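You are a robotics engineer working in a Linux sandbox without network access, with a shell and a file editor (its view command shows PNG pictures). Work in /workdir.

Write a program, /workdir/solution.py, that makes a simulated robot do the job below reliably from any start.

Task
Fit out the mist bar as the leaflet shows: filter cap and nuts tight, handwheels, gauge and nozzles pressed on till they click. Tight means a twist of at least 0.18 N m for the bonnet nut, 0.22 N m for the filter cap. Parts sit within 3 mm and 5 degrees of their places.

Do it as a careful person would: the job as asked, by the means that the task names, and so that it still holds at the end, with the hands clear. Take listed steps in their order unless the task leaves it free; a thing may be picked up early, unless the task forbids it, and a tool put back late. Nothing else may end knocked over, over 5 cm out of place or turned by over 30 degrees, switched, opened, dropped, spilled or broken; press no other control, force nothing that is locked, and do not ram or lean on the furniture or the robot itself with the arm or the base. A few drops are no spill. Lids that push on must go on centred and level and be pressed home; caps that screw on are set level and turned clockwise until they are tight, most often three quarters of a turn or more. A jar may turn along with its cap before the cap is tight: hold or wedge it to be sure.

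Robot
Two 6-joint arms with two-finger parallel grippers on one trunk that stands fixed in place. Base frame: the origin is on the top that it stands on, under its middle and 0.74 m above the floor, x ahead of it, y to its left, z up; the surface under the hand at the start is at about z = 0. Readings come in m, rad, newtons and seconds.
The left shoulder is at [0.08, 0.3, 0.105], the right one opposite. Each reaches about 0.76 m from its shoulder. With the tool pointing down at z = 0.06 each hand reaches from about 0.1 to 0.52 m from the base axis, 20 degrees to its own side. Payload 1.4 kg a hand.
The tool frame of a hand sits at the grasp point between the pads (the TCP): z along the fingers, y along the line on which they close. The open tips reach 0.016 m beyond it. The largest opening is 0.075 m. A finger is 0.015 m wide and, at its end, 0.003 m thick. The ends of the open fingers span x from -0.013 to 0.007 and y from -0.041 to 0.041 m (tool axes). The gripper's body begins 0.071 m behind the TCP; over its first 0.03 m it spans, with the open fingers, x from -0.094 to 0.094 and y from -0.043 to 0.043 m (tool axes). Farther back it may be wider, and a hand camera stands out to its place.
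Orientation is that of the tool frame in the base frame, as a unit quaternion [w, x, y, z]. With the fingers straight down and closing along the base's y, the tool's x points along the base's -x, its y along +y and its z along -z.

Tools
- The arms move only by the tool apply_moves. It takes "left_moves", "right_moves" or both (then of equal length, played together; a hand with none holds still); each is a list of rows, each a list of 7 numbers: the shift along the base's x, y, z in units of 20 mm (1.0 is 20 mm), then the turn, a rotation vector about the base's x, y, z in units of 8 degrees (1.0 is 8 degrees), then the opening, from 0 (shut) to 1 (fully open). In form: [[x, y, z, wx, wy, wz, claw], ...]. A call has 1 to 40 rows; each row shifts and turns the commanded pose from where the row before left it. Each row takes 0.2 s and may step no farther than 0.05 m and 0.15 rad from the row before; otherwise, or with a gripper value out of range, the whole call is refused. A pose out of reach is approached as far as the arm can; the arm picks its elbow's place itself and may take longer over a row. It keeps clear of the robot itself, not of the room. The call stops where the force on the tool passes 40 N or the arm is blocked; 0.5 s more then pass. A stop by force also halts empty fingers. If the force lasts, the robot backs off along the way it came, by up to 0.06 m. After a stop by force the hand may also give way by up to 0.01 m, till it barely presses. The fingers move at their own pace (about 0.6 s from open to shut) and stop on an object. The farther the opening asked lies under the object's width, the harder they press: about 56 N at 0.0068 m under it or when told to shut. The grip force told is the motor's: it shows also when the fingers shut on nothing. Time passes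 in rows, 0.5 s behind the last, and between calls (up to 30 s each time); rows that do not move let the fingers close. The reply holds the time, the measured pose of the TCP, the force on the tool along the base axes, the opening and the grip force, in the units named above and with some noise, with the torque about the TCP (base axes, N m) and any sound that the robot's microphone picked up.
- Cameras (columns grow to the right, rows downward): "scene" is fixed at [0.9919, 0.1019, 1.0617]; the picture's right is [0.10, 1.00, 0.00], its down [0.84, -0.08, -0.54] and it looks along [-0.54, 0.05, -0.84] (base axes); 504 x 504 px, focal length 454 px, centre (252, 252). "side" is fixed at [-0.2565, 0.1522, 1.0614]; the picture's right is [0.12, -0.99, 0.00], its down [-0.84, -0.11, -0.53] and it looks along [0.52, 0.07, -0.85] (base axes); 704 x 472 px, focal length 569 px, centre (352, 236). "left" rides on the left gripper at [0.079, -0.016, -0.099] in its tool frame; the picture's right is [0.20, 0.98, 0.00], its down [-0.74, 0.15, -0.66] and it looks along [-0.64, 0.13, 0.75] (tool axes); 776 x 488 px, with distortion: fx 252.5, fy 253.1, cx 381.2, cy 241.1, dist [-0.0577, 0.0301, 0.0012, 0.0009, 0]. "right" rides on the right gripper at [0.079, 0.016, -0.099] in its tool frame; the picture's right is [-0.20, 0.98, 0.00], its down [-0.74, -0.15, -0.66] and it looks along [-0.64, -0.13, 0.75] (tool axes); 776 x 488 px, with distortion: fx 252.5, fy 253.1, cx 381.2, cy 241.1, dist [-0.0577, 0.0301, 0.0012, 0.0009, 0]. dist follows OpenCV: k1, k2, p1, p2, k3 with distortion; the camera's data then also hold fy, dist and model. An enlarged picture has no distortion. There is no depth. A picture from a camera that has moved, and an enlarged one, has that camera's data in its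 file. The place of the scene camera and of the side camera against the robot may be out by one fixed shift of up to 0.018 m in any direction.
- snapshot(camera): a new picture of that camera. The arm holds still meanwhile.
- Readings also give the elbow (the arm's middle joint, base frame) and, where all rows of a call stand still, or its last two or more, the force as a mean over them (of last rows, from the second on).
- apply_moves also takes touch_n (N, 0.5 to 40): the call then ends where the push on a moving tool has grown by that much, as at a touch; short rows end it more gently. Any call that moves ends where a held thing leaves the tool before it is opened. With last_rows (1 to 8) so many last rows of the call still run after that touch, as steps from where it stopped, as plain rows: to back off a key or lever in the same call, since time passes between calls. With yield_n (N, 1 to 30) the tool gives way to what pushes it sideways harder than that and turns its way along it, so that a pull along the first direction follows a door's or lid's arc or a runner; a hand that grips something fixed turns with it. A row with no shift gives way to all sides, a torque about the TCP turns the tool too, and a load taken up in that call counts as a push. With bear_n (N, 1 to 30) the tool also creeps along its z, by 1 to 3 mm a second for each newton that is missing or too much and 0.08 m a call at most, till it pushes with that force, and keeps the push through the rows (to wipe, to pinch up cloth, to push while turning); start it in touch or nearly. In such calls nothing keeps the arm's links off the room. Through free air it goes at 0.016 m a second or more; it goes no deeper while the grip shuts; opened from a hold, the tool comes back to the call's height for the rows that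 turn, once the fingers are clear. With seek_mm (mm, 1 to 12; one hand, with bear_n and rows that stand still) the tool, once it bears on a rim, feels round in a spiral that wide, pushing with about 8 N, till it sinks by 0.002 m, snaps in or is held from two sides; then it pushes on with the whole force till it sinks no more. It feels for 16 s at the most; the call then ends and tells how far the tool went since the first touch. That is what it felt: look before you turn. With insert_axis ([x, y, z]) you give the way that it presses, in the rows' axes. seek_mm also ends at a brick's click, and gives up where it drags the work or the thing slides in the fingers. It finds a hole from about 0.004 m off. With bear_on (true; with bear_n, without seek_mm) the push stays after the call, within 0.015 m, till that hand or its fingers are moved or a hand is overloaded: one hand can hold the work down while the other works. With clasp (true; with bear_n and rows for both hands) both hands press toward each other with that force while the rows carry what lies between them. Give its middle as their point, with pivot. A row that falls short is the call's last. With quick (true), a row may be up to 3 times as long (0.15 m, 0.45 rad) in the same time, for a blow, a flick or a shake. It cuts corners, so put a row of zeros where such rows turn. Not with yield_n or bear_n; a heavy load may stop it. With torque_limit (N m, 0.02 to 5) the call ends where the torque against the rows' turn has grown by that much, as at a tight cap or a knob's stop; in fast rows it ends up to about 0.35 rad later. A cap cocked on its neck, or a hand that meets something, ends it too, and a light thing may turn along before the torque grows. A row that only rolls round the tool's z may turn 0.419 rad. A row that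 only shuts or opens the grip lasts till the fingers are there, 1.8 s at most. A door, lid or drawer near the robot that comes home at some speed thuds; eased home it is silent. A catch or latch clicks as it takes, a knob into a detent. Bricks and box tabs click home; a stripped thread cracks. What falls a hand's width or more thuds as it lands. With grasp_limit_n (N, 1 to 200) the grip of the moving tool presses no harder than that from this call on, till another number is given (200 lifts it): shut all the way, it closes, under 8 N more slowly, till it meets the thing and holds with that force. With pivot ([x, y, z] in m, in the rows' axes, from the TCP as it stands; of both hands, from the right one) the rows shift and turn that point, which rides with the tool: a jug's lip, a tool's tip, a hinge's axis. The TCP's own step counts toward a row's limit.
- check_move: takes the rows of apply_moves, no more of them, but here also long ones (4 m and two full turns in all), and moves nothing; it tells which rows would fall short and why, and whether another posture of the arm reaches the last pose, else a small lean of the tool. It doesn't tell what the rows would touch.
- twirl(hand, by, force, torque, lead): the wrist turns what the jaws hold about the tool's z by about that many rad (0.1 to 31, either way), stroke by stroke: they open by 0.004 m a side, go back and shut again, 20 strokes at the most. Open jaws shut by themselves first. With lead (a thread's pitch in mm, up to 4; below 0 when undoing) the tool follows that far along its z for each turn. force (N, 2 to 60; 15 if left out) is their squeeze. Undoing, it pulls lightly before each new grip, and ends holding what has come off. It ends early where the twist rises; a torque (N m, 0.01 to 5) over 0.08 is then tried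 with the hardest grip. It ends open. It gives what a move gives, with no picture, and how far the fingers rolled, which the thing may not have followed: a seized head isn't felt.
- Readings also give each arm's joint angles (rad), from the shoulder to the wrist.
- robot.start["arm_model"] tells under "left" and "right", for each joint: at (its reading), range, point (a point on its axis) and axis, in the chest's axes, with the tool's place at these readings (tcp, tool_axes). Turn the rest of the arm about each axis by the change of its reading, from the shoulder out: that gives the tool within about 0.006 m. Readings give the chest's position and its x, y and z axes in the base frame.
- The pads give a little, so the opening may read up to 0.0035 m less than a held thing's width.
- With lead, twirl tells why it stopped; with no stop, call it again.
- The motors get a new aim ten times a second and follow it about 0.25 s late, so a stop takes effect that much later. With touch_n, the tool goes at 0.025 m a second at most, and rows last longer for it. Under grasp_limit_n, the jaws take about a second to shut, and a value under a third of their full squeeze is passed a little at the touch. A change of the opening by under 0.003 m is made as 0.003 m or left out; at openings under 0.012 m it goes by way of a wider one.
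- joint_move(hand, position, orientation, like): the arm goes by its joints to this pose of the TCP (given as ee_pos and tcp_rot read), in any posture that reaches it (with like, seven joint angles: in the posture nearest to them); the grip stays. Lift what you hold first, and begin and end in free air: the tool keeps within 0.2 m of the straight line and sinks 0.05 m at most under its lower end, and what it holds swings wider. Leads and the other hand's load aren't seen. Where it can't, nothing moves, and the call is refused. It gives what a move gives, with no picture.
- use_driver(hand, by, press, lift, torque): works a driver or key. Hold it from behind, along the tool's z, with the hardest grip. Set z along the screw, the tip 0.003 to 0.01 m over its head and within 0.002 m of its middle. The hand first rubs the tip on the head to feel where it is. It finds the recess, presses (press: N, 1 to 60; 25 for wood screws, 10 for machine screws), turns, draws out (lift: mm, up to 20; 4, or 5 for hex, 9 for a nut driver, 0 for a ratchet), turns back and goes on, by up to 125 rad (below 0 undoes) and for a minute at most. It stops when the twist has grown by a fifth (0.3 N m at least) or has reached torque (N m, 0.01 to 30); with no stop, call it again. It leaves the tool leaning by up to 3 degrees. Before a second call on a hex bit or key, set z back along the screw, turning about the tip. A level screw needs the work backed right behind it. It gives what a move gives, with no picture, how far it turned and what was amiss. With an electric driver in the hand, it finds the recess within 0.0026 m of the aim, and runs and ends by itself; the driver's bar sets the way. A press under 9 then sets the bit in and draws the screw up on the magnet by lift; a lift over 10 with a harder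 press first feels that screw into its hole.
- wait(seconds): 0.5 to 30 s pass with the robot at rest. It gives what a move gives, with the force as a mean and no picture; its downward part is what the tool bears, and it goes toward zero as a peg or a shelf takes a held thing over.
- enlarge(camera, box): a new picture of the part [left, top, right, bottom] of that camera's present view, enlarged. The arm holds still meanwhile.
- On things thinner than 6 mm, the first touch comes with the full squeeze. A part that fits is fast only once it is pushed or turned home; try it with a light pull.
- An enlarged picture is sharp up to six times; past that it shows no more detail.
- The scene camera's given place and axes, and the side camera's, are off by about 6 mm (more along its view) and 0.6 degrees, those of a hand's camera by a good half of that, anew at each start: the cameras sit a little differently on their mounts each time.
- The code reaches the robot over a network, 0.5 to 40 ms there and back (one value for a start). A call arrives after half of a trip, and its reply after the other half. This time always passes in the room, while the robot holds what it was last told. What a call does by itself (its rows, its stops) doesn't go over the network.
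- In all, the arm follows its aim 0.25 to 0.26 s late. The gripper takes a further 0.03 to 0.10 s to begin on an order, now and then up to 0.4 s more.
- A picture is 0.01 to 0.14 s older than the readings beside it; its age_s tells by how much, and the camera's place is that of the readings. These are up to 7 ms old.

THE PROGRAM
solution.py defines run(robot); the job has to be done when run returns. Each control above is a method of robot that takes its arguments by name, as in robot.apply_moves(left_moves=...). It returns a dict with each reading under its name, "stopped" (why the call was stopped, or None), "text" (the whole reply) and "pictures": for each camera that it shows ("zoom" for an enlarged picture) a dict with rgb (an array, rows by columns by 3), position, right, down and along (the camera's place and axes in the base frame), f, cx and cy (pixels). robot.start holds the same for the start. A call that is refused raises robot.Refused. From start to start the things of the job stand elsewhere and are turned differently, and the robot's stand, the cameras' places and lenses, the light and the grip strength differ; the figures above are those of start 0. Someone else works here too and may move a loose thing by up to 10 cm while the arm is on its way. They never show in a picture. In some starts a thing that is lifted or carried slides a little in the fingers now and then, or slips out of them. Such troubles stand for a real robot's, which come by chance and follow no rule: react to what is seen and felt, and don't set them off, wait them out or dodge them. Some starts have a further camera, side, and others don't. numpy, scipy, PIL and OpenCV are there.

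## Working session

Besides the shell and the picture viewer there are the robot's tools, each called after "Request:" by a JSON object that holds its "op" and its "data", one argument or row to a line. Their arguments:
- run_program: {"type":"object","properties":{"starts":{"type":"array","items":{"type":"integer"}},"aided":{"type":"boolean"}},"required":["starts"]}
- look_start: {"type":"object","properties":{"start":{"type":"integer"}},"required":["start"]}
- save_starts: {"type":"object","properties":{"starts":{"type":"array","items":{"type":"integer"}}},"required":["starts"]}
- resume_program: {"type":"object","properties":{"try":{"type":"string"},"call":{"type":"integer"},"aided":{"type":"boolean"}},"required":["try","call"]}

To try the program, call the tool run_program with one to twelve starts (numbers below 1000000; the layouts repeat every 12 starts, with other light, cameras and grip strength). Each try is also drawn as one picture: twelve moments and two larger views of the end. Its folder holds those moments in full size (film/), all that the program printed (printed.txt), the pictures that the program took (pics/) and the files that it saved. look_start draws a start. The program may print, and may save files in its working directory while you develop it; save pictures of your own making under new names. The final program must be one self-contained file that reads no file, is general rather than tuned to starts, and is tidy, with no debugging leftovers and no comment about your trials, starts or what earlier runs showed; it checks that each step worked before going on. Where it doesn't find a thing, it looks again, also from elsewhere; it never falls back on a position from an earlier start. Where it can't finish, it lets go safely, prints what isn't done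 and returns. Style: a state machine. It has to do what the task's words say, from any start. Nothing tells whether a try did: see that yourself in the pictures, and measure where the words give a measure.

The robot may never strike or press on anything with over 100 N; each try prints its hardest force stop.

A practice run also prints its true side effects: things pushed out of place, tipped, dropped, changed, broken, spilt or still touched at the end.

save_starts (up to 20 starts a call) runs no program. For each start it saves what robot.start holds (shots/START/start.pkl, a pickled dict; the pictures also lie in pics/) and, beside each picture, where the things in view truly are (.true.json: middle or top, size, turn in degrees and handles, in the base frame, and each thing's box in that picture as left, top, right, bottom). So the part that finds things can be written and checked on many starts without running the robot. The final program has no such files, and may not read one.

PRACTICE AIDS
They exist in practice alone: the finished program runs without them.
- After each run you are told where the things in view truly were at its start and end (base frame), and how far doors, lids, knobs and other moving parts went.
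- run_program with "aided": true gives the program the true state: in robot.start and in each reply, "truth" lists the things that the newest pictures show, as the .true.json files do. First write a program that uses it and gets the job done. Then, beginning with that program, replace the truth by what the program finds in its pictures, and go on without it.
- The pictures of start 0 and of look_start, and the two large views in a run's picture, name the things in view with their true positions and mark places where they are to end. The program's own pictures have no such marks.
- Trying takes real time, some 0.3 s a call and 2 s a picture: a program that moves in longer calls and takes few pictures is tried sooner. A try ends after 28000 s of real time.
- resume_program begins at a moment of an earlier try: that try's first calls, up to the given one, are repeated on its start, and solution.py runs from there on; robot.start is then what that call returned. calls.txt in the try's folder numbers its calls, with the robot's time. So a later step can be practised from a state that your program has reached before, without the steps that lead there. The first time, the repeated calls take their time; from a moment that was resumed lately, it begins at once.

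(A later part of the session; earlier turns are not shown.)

```bash
cd /workdir && wc -l src/*.py
```

```text
    88 src/a_geom.py
   162 src/b_solids.py
   113 src/c_models.py
   260 src/d_view.py
    79 src/e_kin.py
    98 src/f_room.py
   288 src/g_arm.py
   365 src/h_find.py
    99 src/i_plan.py
   218 src/j_grasp.py
   117 src/k_survey.py
   532 src/l_job.py
  2419 total
```

```bash
cd /workdir && cat src/l_job.py
```

```text
# ---------------------------------------------------------------- the job

SQUEEZE = {SCREEN: 25, RING: 25}
FIRMEST = {"lay": 12, "screw": 4, "press": 32}
PITCH, STROKE = 2 * MM, 30 * DEG


class Job:
    """The state machine. Each state does one thing, checks it, and returns the state to go on with."""

    def __init__(self, robot):
        self.robot, self.scene = robot, Scene(robot)
        self.survey, self.chance = Survey(self.scene), np.random.default_rng(2)
        self.todo, self.undone, self.tries = [list(step) for step in STEPS], [], collections.Counter()
        self.move = self.seat = self.tool = None
        self.slip, self.felt = np.eye(4), False
        self.level, self.turned, self.ahead, self.sweep, self.twists = 0.0, 0.0, 0.0, 0.0, []

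    def run(self):
        state = self.look_round
        while state:
            try:
                state = state()
            except self.robot.Refused:
                state = self.choose if self.may("refusal", 4) else self.finish if state != self.finish else None

    def may(self, what, most):
        """Counts a try at something for the present seat, and tells whether it is still within bounds."""
        self.tries[self.seat, what] += 1
        return self.tries[self.seat, what] <= most

    # ------------------------------------------------------------ what to do next

    def look_round(self):
        if not (self.survey.find_bar() and self.survey.calibrate()):
            return self.look_round if self.may("survey", 1) else self.finish
        for count in range(12):
            if count >= 4 and self.survey.complete():
                break
            self.survey.look_further()
        note('known', count, [(k.name, len(self.scene.all_of(k))) for k in FIXTURES + PARTS if len(self.scene.all_of(k)) != k.count])  #D
        self.scene.floor = 0
        return self.choose

    def choose(self):
        scene = self.scene
        if any(arm.held for arm in scene.arms):
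            return self.set_aside
        self.todo = [step for step in self.todo if step]
        if not self.todo:
            return self.finish
        self.seat = max(self.todo[0], key=lambda seat: min(norm((scene.bar @ seat.pose)[:3, 3] - shoulder(side)) for side in SIDES))
        self.move = plan_move(scene, self.seat, self.chance)
        if self.move is None:
            note('no move for', self.seat.kind.name, [t.middle * 1e3 for t in scene.all_of(self.seat.kind)])  #D
            return self.search
        m = self.move  #D
        note('MOVE', m.thing.kind.name, m.thing.middle * 1e3, m.arm.side, 'tilt', m.pick.grasps.tilt[m.grasp] / DEG, 'h', m.pick.grasps.pinch[m.grasp] * 1e3, 'skew', m.pick.skew / DEG, 'cost', m.cost, 'seat' if m.seat else 'table', (m.seat or m.put).pose[:3, 3] * 1e3)  #D
        return self.approach if self.may("move", 12) else self.give_up

    def search(self):
        """Looks for a part that is missing, or more closely at those for which there is no grasp."""
        scene, kind = self.scene, self.seat.kind
        if not self.may("search", 16):
            return self.give_up
        count, known = self.tries[self.seat, "search"], scene.all_of(kind)
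        if count > 3:
            scene.astray.add(kind)
        if count % 6 == 0:
            scene.unseen = np.maximum(scene.unseen, 0.6)
        self.survey.look_further(np.array([known[count // 2 % len(known)].middle]) if known and count % 2 else None)
        return self.choose

    def give_up(self):
        """Leaves out the present seat, and what would have to go on top of it."""
        left = [seat for step in self.todo for seat in step if norm(seat.pose[:2, 3] - self.seat.pose[:2, 3]) < MM]
        note('GIVE UP', [seat.kind.name for seat in left])  #D
        self.undone += left
        self.todo = [[seat for seat in step if seat not in left] for step in self.todo]
        return self.choose

    def finish(self):
        for arm in self.scene.arms:
            if arm.held:
                arm.grip(OPEN)
                arm.held = None
            self.park(arm)
        left = self.undone + [seat for step in self.todo for seat in step]
        print("Not done: " + ", ".join(seat.kind.name for seat in left) if left else "All parts are fitted.")

    def park(self, arm):
        return np.abs(arm.joints - PARKED).max() < 0.15 or Room(self.scene, arm).travel(PARKED)

    def hover(self, arm, tool):
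        """Takes the tool to a pose by a free way."""
        joints, inside = solve_joints(arm.side, tool)
        return inside > 0 and Room(self.scene, arm).travel(joints, rest=3)

    # ------------------------------------------------------------ picking up

    def approach(self):
        move = self.move
        self.tool = move.pick.tool(move.grasp)
        self.park(self.scene.other(move.arm))
        move.arm.opening = move.pick.opening
        if self.hover(move.arm, shifted(self.tool, RISE * UP)):
            return self.aim
        move.thing.failures.append((move.arm, self.tool))
        return self.choose

    def aim(self):
        """Measures the part and its neighbours from above it, and checks that the grasp is still a good one."""
        scene, move = self.scene, self.move
        arm, thing, planned = move.arm, move.thing, move.pick.tool(move.grasp)
        for count in range(3):
            view = scene.look(arm, thing.middle, 0.075)
            found = scene.find_again(view, thing)
            shot(view, 'pick', [thing])  #D
            if not found:
                thing.failures.append((arm, planned))
                return self.look_back
            if count == 0:
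                scene.notice(view, sure=thing)
            wanted = levelled(thing.pose) @ inverse(move.pick.pose) @ planned
            note('seen', (wanted - planned)[:3, 3] * 1e3, 'blur', thing.blur * 1e3, 'arm off', step_between(shifted(wanted, RISE * UP), arm.pose) * 1e3)  #D
            if norm(step_between(planned, wanted) * [1, 1, 1, 0.1, 0.1, 0.1]) > 0.012 or not move.pick.allows(scene, thing, wanted):
                return self.choose
            self.tool = arm.unswung(wanted, (0, 0, 0.009))
            if self.tool is not wanted:
                break
            arm.go(shifted(wanted, RISE * UP), rest=3)
        return self.reach_ring if thing.kind is RING else self.reach

    def look_back(self):
        """Looks round for a part that isn't where it was."""
        scene, arm, thing = self.scene, self.move.arm, self.move.thing
        note('NOT THERE')  #D
        thing.blur, thing.sightings = 0.01, 0
        scene.notice(scene.look(arm))
        if thing in scene.loose and len(thing.failures) > 2:
            scene.loose.remove(thing)
        scene.miss(thing.middle)
        self.survey.look_further(np.array([thing.middle]))
        return self.choose

    def reach(self):
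        """Brings the open fingers down round the part."""
        arm, above = self.move.arm, shifted(self.tool, 0.8 * RISE * UP)
        arm.follow((arm.line_to(above), 0.012), (arm.line_to(self.tool, above), 0.008))
        note('down', step_between(self.tool, arm.pose) * 1e3)  #D
        if arm.pose[2, 3] - self.tool[2, 3] > 1.5 * MM:
            arm.dip(np.zeros(3), arm.pose[2, 3] - self.tool[2, 3])
            note('down', step_between(self.tool, arm.pose) * 1e3)  #D
        return self.grasp if arm.pose[2, 3] - self.tool[2, 3] < 3.5 * MM else self.missed

    def reach_ring(self):
        """Brings one fingertip down inside the ring and one outside it, till they stand on what it lies on."""
        scene, move = self.scene, self.move
        arm, ring = move.arm, move.thing
        for aside in np.array([0.6, -0.4, 1.6]) * MM:
            arm.go(shifted(self.tool, 9.5 * MM * UP), 0.01, rest=3)
            before = ring.middle
            scene.find_again(scene.look(arm, ring.middle, 0.045), ring)
            self.tool = shifted(self.tool, ring.middle - before)
            out = unit((carry(self.tool, CORNER) - ring.middle) * [1, 1, 0])
            ground = carry(self.tool, CORNER) + aside * out
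            arm.nudge(CORNER, ground + 4.5 * MM * UP, 0.4 * MM)
            arm.dip(CORNER, carry(arm.pose, CORNER)[2] - ground[2] + 3 * MM)
            note('ring tip', (carry(arm.pose, CORNER) - ground) @ np.c_[out, np.cross(UP, out), UP] * 1e3)  #D
            shot(scene.look(arm, ring.middle, 0.045), 'tip', [ring])  #D
            if carry(arm.pose, CORNER)[2] < ground[2] + 3.3 * MM:
                return self.grasp
        return self.missed

    def grasp(self):
        """Shuts the fingers, lifts the part and checks that it has come along."""
        scene, move = self.scene, self.move
        arm, thing, grasps, tool = move.arm, move.thing, move.pick.grasps, move.arm.pose
        arm.grip(0, grasp_limit_n=SQUEEZE.get(thing.kind, 55))
        width = grasps.width[move.grasp]
        note('gap', arm.gap * 1e3, 'width', width * 1e3, 'force', arm.reply[arm.side + '_grasp_force'], step_between(tool, arm.pose) * 1e3)  #D
        if abs(arm.gap + 1.2 * MM - width) > min(4 * MM, 0.4 * width) + 0.012 * abs(move.pick.skew):
            return self.missed
        seen, planned, pinch = inverse(tool) @ levelled(thing.pose), grasps.in_tool[move.grasp], grasps.pinch[move.grasp]
        axis = planned[:3, 2] if move.pick.skew else unit(seen[:3, 2] * [1, 0, 1])
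        place = carry(seen, pinch) * [1, 0, 1] + carry(planned, pinch) * [0, 1, 0]
        thing.in_tool = frame(turn_onto(planned[:3, 2], axis) @ planned[:3, :3], place) @ frame(None, -pinch)
        thing.planned, thing.width, arm.held = planned, min(arm.gap, width), thing
        scene.loose.remove(thing)
        arm.go(shifted(arm.pose, RISE * UP), 0.012, free=False)
        self.slip = np.eye(4)
        if self.sight() or self.holds():
            return self.bring
        arm.held = None
        scene.loose.append(thing)
        return self.missed

    def holds(self):
        arm = self.move.arm
        return arm.gap > min(0.6 * arm.held.width, 6 * MM)

    def missed(self):
        move = self.move
        note('MISSED')  #D
        move.thing.failures.append((move.arm, self.tool))
        move.arm.grip(move.pick.opening)
        move.arm.go(shifted(move.arm.pose, max((self.tool - move.arm.pose)[2, 3] + RISE, 0) * UP), 0.012, free=False)
        found = self.scene.find_again(self.scene.look(move.arm, move.thing.middle, 0.075), move.thing)
        if not found:
            self.scene.astray.add(move.thing.kind)
        return self.choose if found else self.look_back

    def lost(self):
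        """Looks for a part that has left the fingers."""
        scene, arm, thing = self.scene, self.move.arm, self.move.thing
        note('LOST', arm.gap * 1e3)  #D
        places = np.array([thing.middle, arm.pose[:3, 3]]) * [1, 1, 0]
        arm.held = None
        arm.follow(free=False, rest=0)
        scene.astray.add(thing.kind)
        for place in np.linspace(*places, 4):
            scene.miss(place, 0.16)
        self.survey.look_further(places[1:])
        self.survey.look_further()
        return self.choose

    # ------------------------------------------------------------ carrying

    def goal(self):
        """The pose in which the held part is to end, as the arm's own readings have it."""
        move = self.move
        return self.slip @ self.scene.bar @ move.seat.pose if move.seat else move.put.pose

    def foot(self):
        """Where the held part's foot is against its goal, and how its axis leans."""
        part = inverse(self.goal()) @ self.move.arm.pose @ self.move.thing.in_tool
        return np.r_[part[:3, 3], part[:2, 2]]

    def tool_for(self, height, like=None):
        """The pose of the tool, near another, that holds the part in line over its goal with its foot so much higher."""
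        goal, in_tool = shifted(self.goal(), height * UP), self.move.thing.in_tool
        part = (self.move.arm.pose if like is None else like) @ in_tool
        return frame(turn_onto(part[:3, 2], goal[:3, 2]) @ part[:3, :3], goal[:3, 3]) @ inverse(in_tool)

    def sight(self, seat=None):
        """Measures the held part, and the post of a seat, in one picture. Tells whether the part is there."""
        scene, move = self.scene, self.move
        points = carry(move.arm.pose @ move.thing.in_tool, move.thing.kind.skin.points)
        if seat:
            points = np.r_[points, [carry(self.goal(), (min(seat.entry - 0.035, 0.03) - seat.home) * UP)]]
        view = scene.look(move.arm, points, 0.014, slip=self.slip)
        seen = self.holds() and scene.see_held(view)
        if seat and scene.see_seat(view, seat):
            self.slip = view.slip
        note('sight', self.foot() * 1e3 if seat else '', truth_of(self))  #D
        return seen

    def slid(self):
        """Tells whether the part sits so differently in the fingers that the way to put it has to be chosen anew."""
        thing = self.move.thing
        return norm(carry(thing.in_tool, thing.kind.middle) - carry(thing.planned, thing.kind.middle)) > 4 * MM or (
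            angle_between(thing.in_tool[:3, 2], thing.planned[:3, 2]) > 6 * DEG)

    def bring(self):
        """Carries the part to above its goal."""
        scene, move = self.scene, self.move
        arm, seat, thing = move.arm, move.seat, move.thing
        if not self.may("carry", 24):
            return self.set_aside
        if self.slid():
            room = Room(scene, arm)
            move.put = seat_station(room, seat) if seat else Station(room, thing.kind, move.put.pose, 0.01)
            move.grasp, thing.planned = 0, thing.in_tool
            note('slid: cost', move.put.best[0])  #D
            if np.isinf(move.put.best[0]):
                return self.set_aside
        self.slip = np.eye(4)
        lift = (move.put.pose - self.goal())[2, 3] + move.put.rise - 3 * MM
        there = self.hover(arm, self.tool_for(lift, move.put.tool(move.grasp)))
        if not self.holds():
            return self.lost
        if not there:
            thing.failures.append((arm, self.tool))
            return self.set_aside
        if not seat:
            return self.put_down
        view = scene.look(arm)
        fit = scene.see_bar(view)
        self.slip = view.slip
        note('bar', fit and round(fit.match, 2), fit and round(fit.points), 'slip', (self.goal() - scene.bar @ seat.pose)[:3, 3] * 1e3)  #D
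        return self.align

    def set_aside(self):
        """Chooses a place on the table for a held part that can't go to its goal."""
        scene, move = self.scene, self.move
        arm, thing = move.arm, move.thing
        note('SET ASIDE')  #D
        if not self.may("set aside", 6):
            return self.finish
        as_held = frame((arm.pose @ thing.in_tool)[:3, :3])
        as_held[2, 3] = MM - carry(as_held, thing.kind.skin.points)[:, 2].min()
        thing.pose = arm.pose @ thing.in_tool
        for rests in (thing.kind.rests, [as_held]):
            places = free_places(scene, thing, rests, self.chance, 30)
            stations = [Station(Room(scene, arm), thing.kind, pose, 0.01) for pose, _ in places]
            move.put = min(stations, key=lambda station: station.best[0], default=move.put)
            if stations and np.isfinite(move.put.best[0]):
                move.seat, move.grasp, thing.planned = None, 0, thing.in_tool
                self.tries[self.seat, "carry"] = 0
                return self.bring
        return self.finish

    def put_down(self):
        """Sets the part on the table."""
        scene, move = self.scene, self.move
        arm, thing = move.arm, move.thing
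        self.sight()
        if not self.holds():
            return self.lost
        if self.slid():
            return self.bring
        arm.go(self.tool_for(-0.5 * MM), 0.006, free=False)
        if (arm.pose @ thing.in_tool - self.goal())[2, 3] > MM:
            arm.dip(thing.in_tool[:3, 3], (arm.pose @ thing.in_tool - self.goal())[2, 3])
        thing.pose = shifted(levelled(move.put.pose), (arm.pose @ thing.in_tool - self.goal())[:3, 3] * [1, 1, 0])
        thing.failures, thing.blur, thing.level = [], 3 * MM, thing.middle[2]
        scene.loose.append(thing)
        self.let_go()
        if scene.find_again(scene.look(arm, thing.middle, 0.075), thing):
            return self.choose
        scene.astray.add(thing.kind)
        return self.look_back

    def let_go(self):
        arm = self.move.arm
        arm.follow(free=False, rest=0)
        arm.grip(self.move.put.opening)
        arm.held = None
        arm.go(shifted(arm.pose, self.move.put.rise * UP), 0.012, free=False)

    # ------------------------------------------------------------ fitting

    def align(self):
        """Brings the part's foot over the mouth of its seat."""
        move = self.move
        arm, seat, mouth = move.arm, move.seat, move.seat.entry - move.seat.home
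        for _ in range(6):
            seen = self.sight(seat)
            if not self.holds():
                return self.lost
            if self.slid() or not seen and not self.may("blind", 3):
                arm.go(shifted(arm.pose, max(seat.over - seat.home + 0.012 - self.foot()[2], 0) * UP), 0.01)
                return self.bring if seen else self.set_aside
            foot = self.foot()
            off, lean, height = norm(foot[:2]), norm(foot[3:]), foot[2] - mouth
            if seen and off < 3.5 * MM and lean < 2 * DEG and 2 * MM < height < 9 * MM:
                break
            level = mouth + 5 * MM if off < 3.5 * MM or seat.over == seat.entry else max(foot[2], mouth + 5 * MM)
            arm.go(arm.unswung(self.tool_for(level), move.thing.in_tool[:3, 3]), 0.008, rest=3)
        return self.lay_ring if seat.kind is RING else self.enter

    def enter(self):
        """Aims the foot finely and lowers it into the mouth."""
        move = self.move
        arm, seat, foot = move.arm, move.seat, move.thing.in_tool[:3, 3]
        mouth, misses = seat.entry - seat.home, self.tries[self.seat, "enter"]
        aside = 1.5 * MM * (misses > 1) * rot_z(2.4 * misses)[0]
        arm.nudge(foot, carry(self.goal(), (mouth - MM) * UP + aside), 0.5 * MM)
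        note('nudged', self.foot() * 1e3)  #D
        arm.dip(foot, self.foot()[2] - mouth + 5.5 * MM)
        note('dipped', self.foot() * 1e3, 'depth', (mouth - self.foot()[2]) * 1e3)  #D
        if self.foot()[2] > mouth - 2.6 * MM:
            arm.go(shifted(arm.pose, -2.5 * MM * UP), 0.004, free=False, push=pushing(carry(arm.pose, foot), 4))
            note('pushed', self.foot() * 1e3, 'depth', (mouth - self.foot()[2]) * 1e3)  #D
        if self.foot()[2] < mouth - 2.6 * MM:
            return self.push_home
        self.sight(seat)  #D
        arm.go(shifted(arm.pose, (mouth + 7 * MM - self.foot()[2]) * UP), 0.006, free=False)
        if self.may("enter", 12) and misses % 4 < 3:
            return self.align
        arm.go(self.tool_for(move.put.rise), 0.01)
        return self.set_aside

    def lay_ring(self):
        """Hooks the ring's far side over the neck, draws it into the middle and lets it slide down."""
        move = self.move
        arm, seat, ring = move.arm, move.seat, move.thing
        mouth, centre = seat.entry - seat.home, ring.in_tool[:3, 3]
        far = unit((carry(arm.pose, centre) - carry(arm.pose, CORNER)) * [1, 1, 0])
        level = self.tool_for(mouth + 7 * MM)
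        pivot = carry(level, CORNER)
        arm.go(frame(rot_vec(np.cross(UP, far) * 4 * DEG), pivot + far * MM) @ shifted(level, -pivot), 0.008, rest=3)
        arm.nudge(centre, carry(self.goal(), mouth * UP) + far * MM, 0.4 * MM)
        note('ring over', self.foot() * 1e3, 'far', far @ self.goal()[:3, :3], truth_of(self))  #D
        arm.dip(CORNER, carry(arm.pose, CORNER)[2] - self.goal()[2, 3] - mouth)
        note('ring down', self.foot() * 1e3, 'tip', (carry(arm.pose, CORNER)[2] - self.goal()[2, 3] - mouth) * 1e3)  #D
        self.sight(seat)  #D
        arm.nudge(centre, carry(self.goal(), self.foot()[2] * UP), 0.4 * MM)
        self.sight(seat)  #D
        self.let_go()
        ring.pose, self.felt = self.scene.bar @ seat.pose, False
        return self.inspect

    def push_home(self):
        """Takes the part down its seat, and pushes harder while it sticks."""
        arm, seat, force = self.move.arm, self.move.seat, 0
        self.slip = shifted(self.slip, self.goal()[:3, :2] @ self.foot()[:2])
        arm.heard = ""
        for _ in range(30):
            height = self.foot()[2]
            step = 3 * MM if force else np.clip(height - 2 * MM, 4 * MM, 0.012)
            arm.go(self.tool_for(height - step), 0.005, free=False, push=pushing(self.goal()[:3, 3], force))
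            note('F', force, self.foot() * 1e3, arm.exerted()[:3], arm.heard)  #D
            force += 4 * (height - self.foot()[2] < 0.4 * step)
            if "snap" in arm.heard or self.foot()[2] < -0.01 or force > FIRMEST[seat.fixing]:
                break
        if seat.fixing == "screw":
            return self.start_thread
        self.felt = "snap" in arm.heard or seat.fixing == "lay" and self.foot()[2] < 2 * MM
        return self.release

    def start_thread(self):
        """Finds how far the hand can turn about the seat's axis."""
        self.level, self.turned, self.twists = self.foot()[2], 0.0, []
        room, axis = Room(self.scene, self.move.arm), frame(None, self.goal()[:3, 3])
        tools = axis @ frames(turns(2, np.outer([-1, 1], SPINS[1:23])), np.zeros(3)) @ inverse(axis) @ self.tool_for(0)
        self.ahead, behind = SPINS[np.cumprod(tool_costs(room, tools, self.move.put.opening, self.level) < 9, 1).sum(1)]
        self.sweep = max(self.ahead + behind, 20 * DEG)
        note('thread', self.level * 1e3, 'ahead', self.ahead / DEG, 'sweep', self.sweep / DEG)  #D
        return self.screw

    def turn(self, angle, pace, **options):
        """Turns the tool clockwise about the seat's axis, at the height that the thread gives. Returns how far it went."""
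        arm, axis, before = self.move.arm, frame(None, self.goal()[:3, 3]), self.move.arm.pose
        tool = self.tool_for(max(self.level - PITCH * self.turned / (2 * math.pi), 0))
        angles = np.linspace(0, -angle, 2 + int(abs(angle) / (2 * DEG)))
        arm.follow((solve_joints(arm.side, axis @ frames(turns(2, angles), np.zeros(3)) @ inverse(axis) @ tool)[0], pace), **options)
        went = angle - wrap(angle + step_between(before, arm.pose)[5])
        self.ahead -= went
        return went

    def twist(self, angle):
        """Turns the gripped part, and returns by how much the twist then exceeds that of the free thread."""
        arm = self.move.arm
        went = self.turn(angle, 0.04, free=False, push=pushing(self.goal()[:3, 3], 3))
        self.turned += went
        self.twists.append(arm.wrench[5])
        note('twist', angle / DEG, 'went', went / DEG, 'sum', self.turned / DEG, self.foot() * 1e3, 'read', arm.wrench[5], arm.heard, truth_of(self))  #D
        return arm.wrench[5] - (np.median(self.twists[:-1]) if len(self.twists) > 3 else 0.05)

    def wind_back(self, angle):
        """Takes a new grip on the part, further back."""
        arm = self.move.arm
        arm.follow(free=False, rest=0)
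        arm.grip(self.move.put.opening)
        self.turn(-angle, FAST)
        arm.grip(0, grasp_limit_n=55)

    def screw(self):
        """One short stroke, clockwise."""
        if self.ahead < 15 * DEG:
            self.wind_back(self.sweep - self.ahead)
        if not self.holds() or self.turned > 12 * math.pi or not self.may("stroke", 400):
            self.felt = False
            return self.release
        return self.tighten if self.twist(min(self.ahead, STROKE)) > 0.2 else self.screw

    def tighten(self):
        """Checks with a fresh grip that the part is tight."""
        self.wind_back(max(25 * DEG - self.ahead, 0))
        self.felt = self.holds() and self.twist(18 * DEG) > 0.28
        return self.release if self.felt else self.screw

    def release(self):
        move = self.move
        move.thing.pose = shifted(self.scene.bar @ move.seat.pose, max(self.foot()[2], 0) * UP * (not self.felt))
        self.let_go()
        return self.inspect

    def inspect(self):
        """Looks whether the part sits at its home."""
        scene, move = self.scene, self.move
        seat, thing = move.seat, move.thing
        view = scene.look(move.arm, carry(self.goal(), [(0, 0, thing.kind.height), (0, 0, 0.02 - seat.home)]), 0.03, slip=self.slip)
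        scene.loose.append(thing)
        if scene.see_seat(view, seat):
            self.slip = view.slip
        scene.loose.remove(thing)
        seen = scene.see_fitted(view, thing)
        part = inverse(scene.bar @ seat.pose) @ thing.pose
        note('INSPECT', thing.kind.name, 'felt', self.felt, 'seen', seen, part[:3, 3] * 1e3, part[:2, 2] / DEG, truth_of(self))  #D
        in_line = norm(part[:2, 3]) < 4 * MM and norm(part[:2, 2]) < 9 * DEG
        if seat.kind is RING:
            return self.accept if seen and in_line and part[2, 3] < 0.012 else self.loosen
        doubted = seen and (part[2, 3] > 3 * MM or not in_line) and seat.fixing != "press" and self.may("doubt", 2)
        return self.accept if self.felt and not doubted else self.retake if in_line else self.loosen

    def accept(self):
        seat, thing = self.move.seat, self.move.thing
        note('FITTED', thing.kind.name)  #D
        thing.pose = seat.pose
        self.scene.fitted.append(thing)
        self.todo[0].remove(seat)
        return self.choose

    def retake(self):
        """Takes hold again of a part that stands on its seat but isn't home."""
        move = self.move
        arm, thing = move.arm, move.thing
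        if not self.may("retake", 4):
            self.scene.loose.append(thing)
            return self.give_up
        thing.in_tool = thing.planned
        arm.go(self.tool_for(max(thing.pose[2, 3] - move.seat.home, 0)), 0.008, rest=3)
        arm.grip(0, grasp_limit_n=SQUEEZE.get(thing.kind, 55))
        arm.held = thing
        return self.push_home if self.holds() else self.lost

    def loosen(self):
        """Counts a part that has missed its seat among the loose things again."""
        scene, thing = self.scene, self.move.thing
        note('LOOSEN')  #D
        thing.level, thing.failures = thing.middle[2], []
        scene.loose.append(thing)
        scene.astray.add(thing.kind)
        return self.choose if scene.find_again(scene.look(self.move.arm, thing.middle, 0.075, slip=self.slip), thing) else self.look_back


def run(robot):
    Job(robot).run()
```

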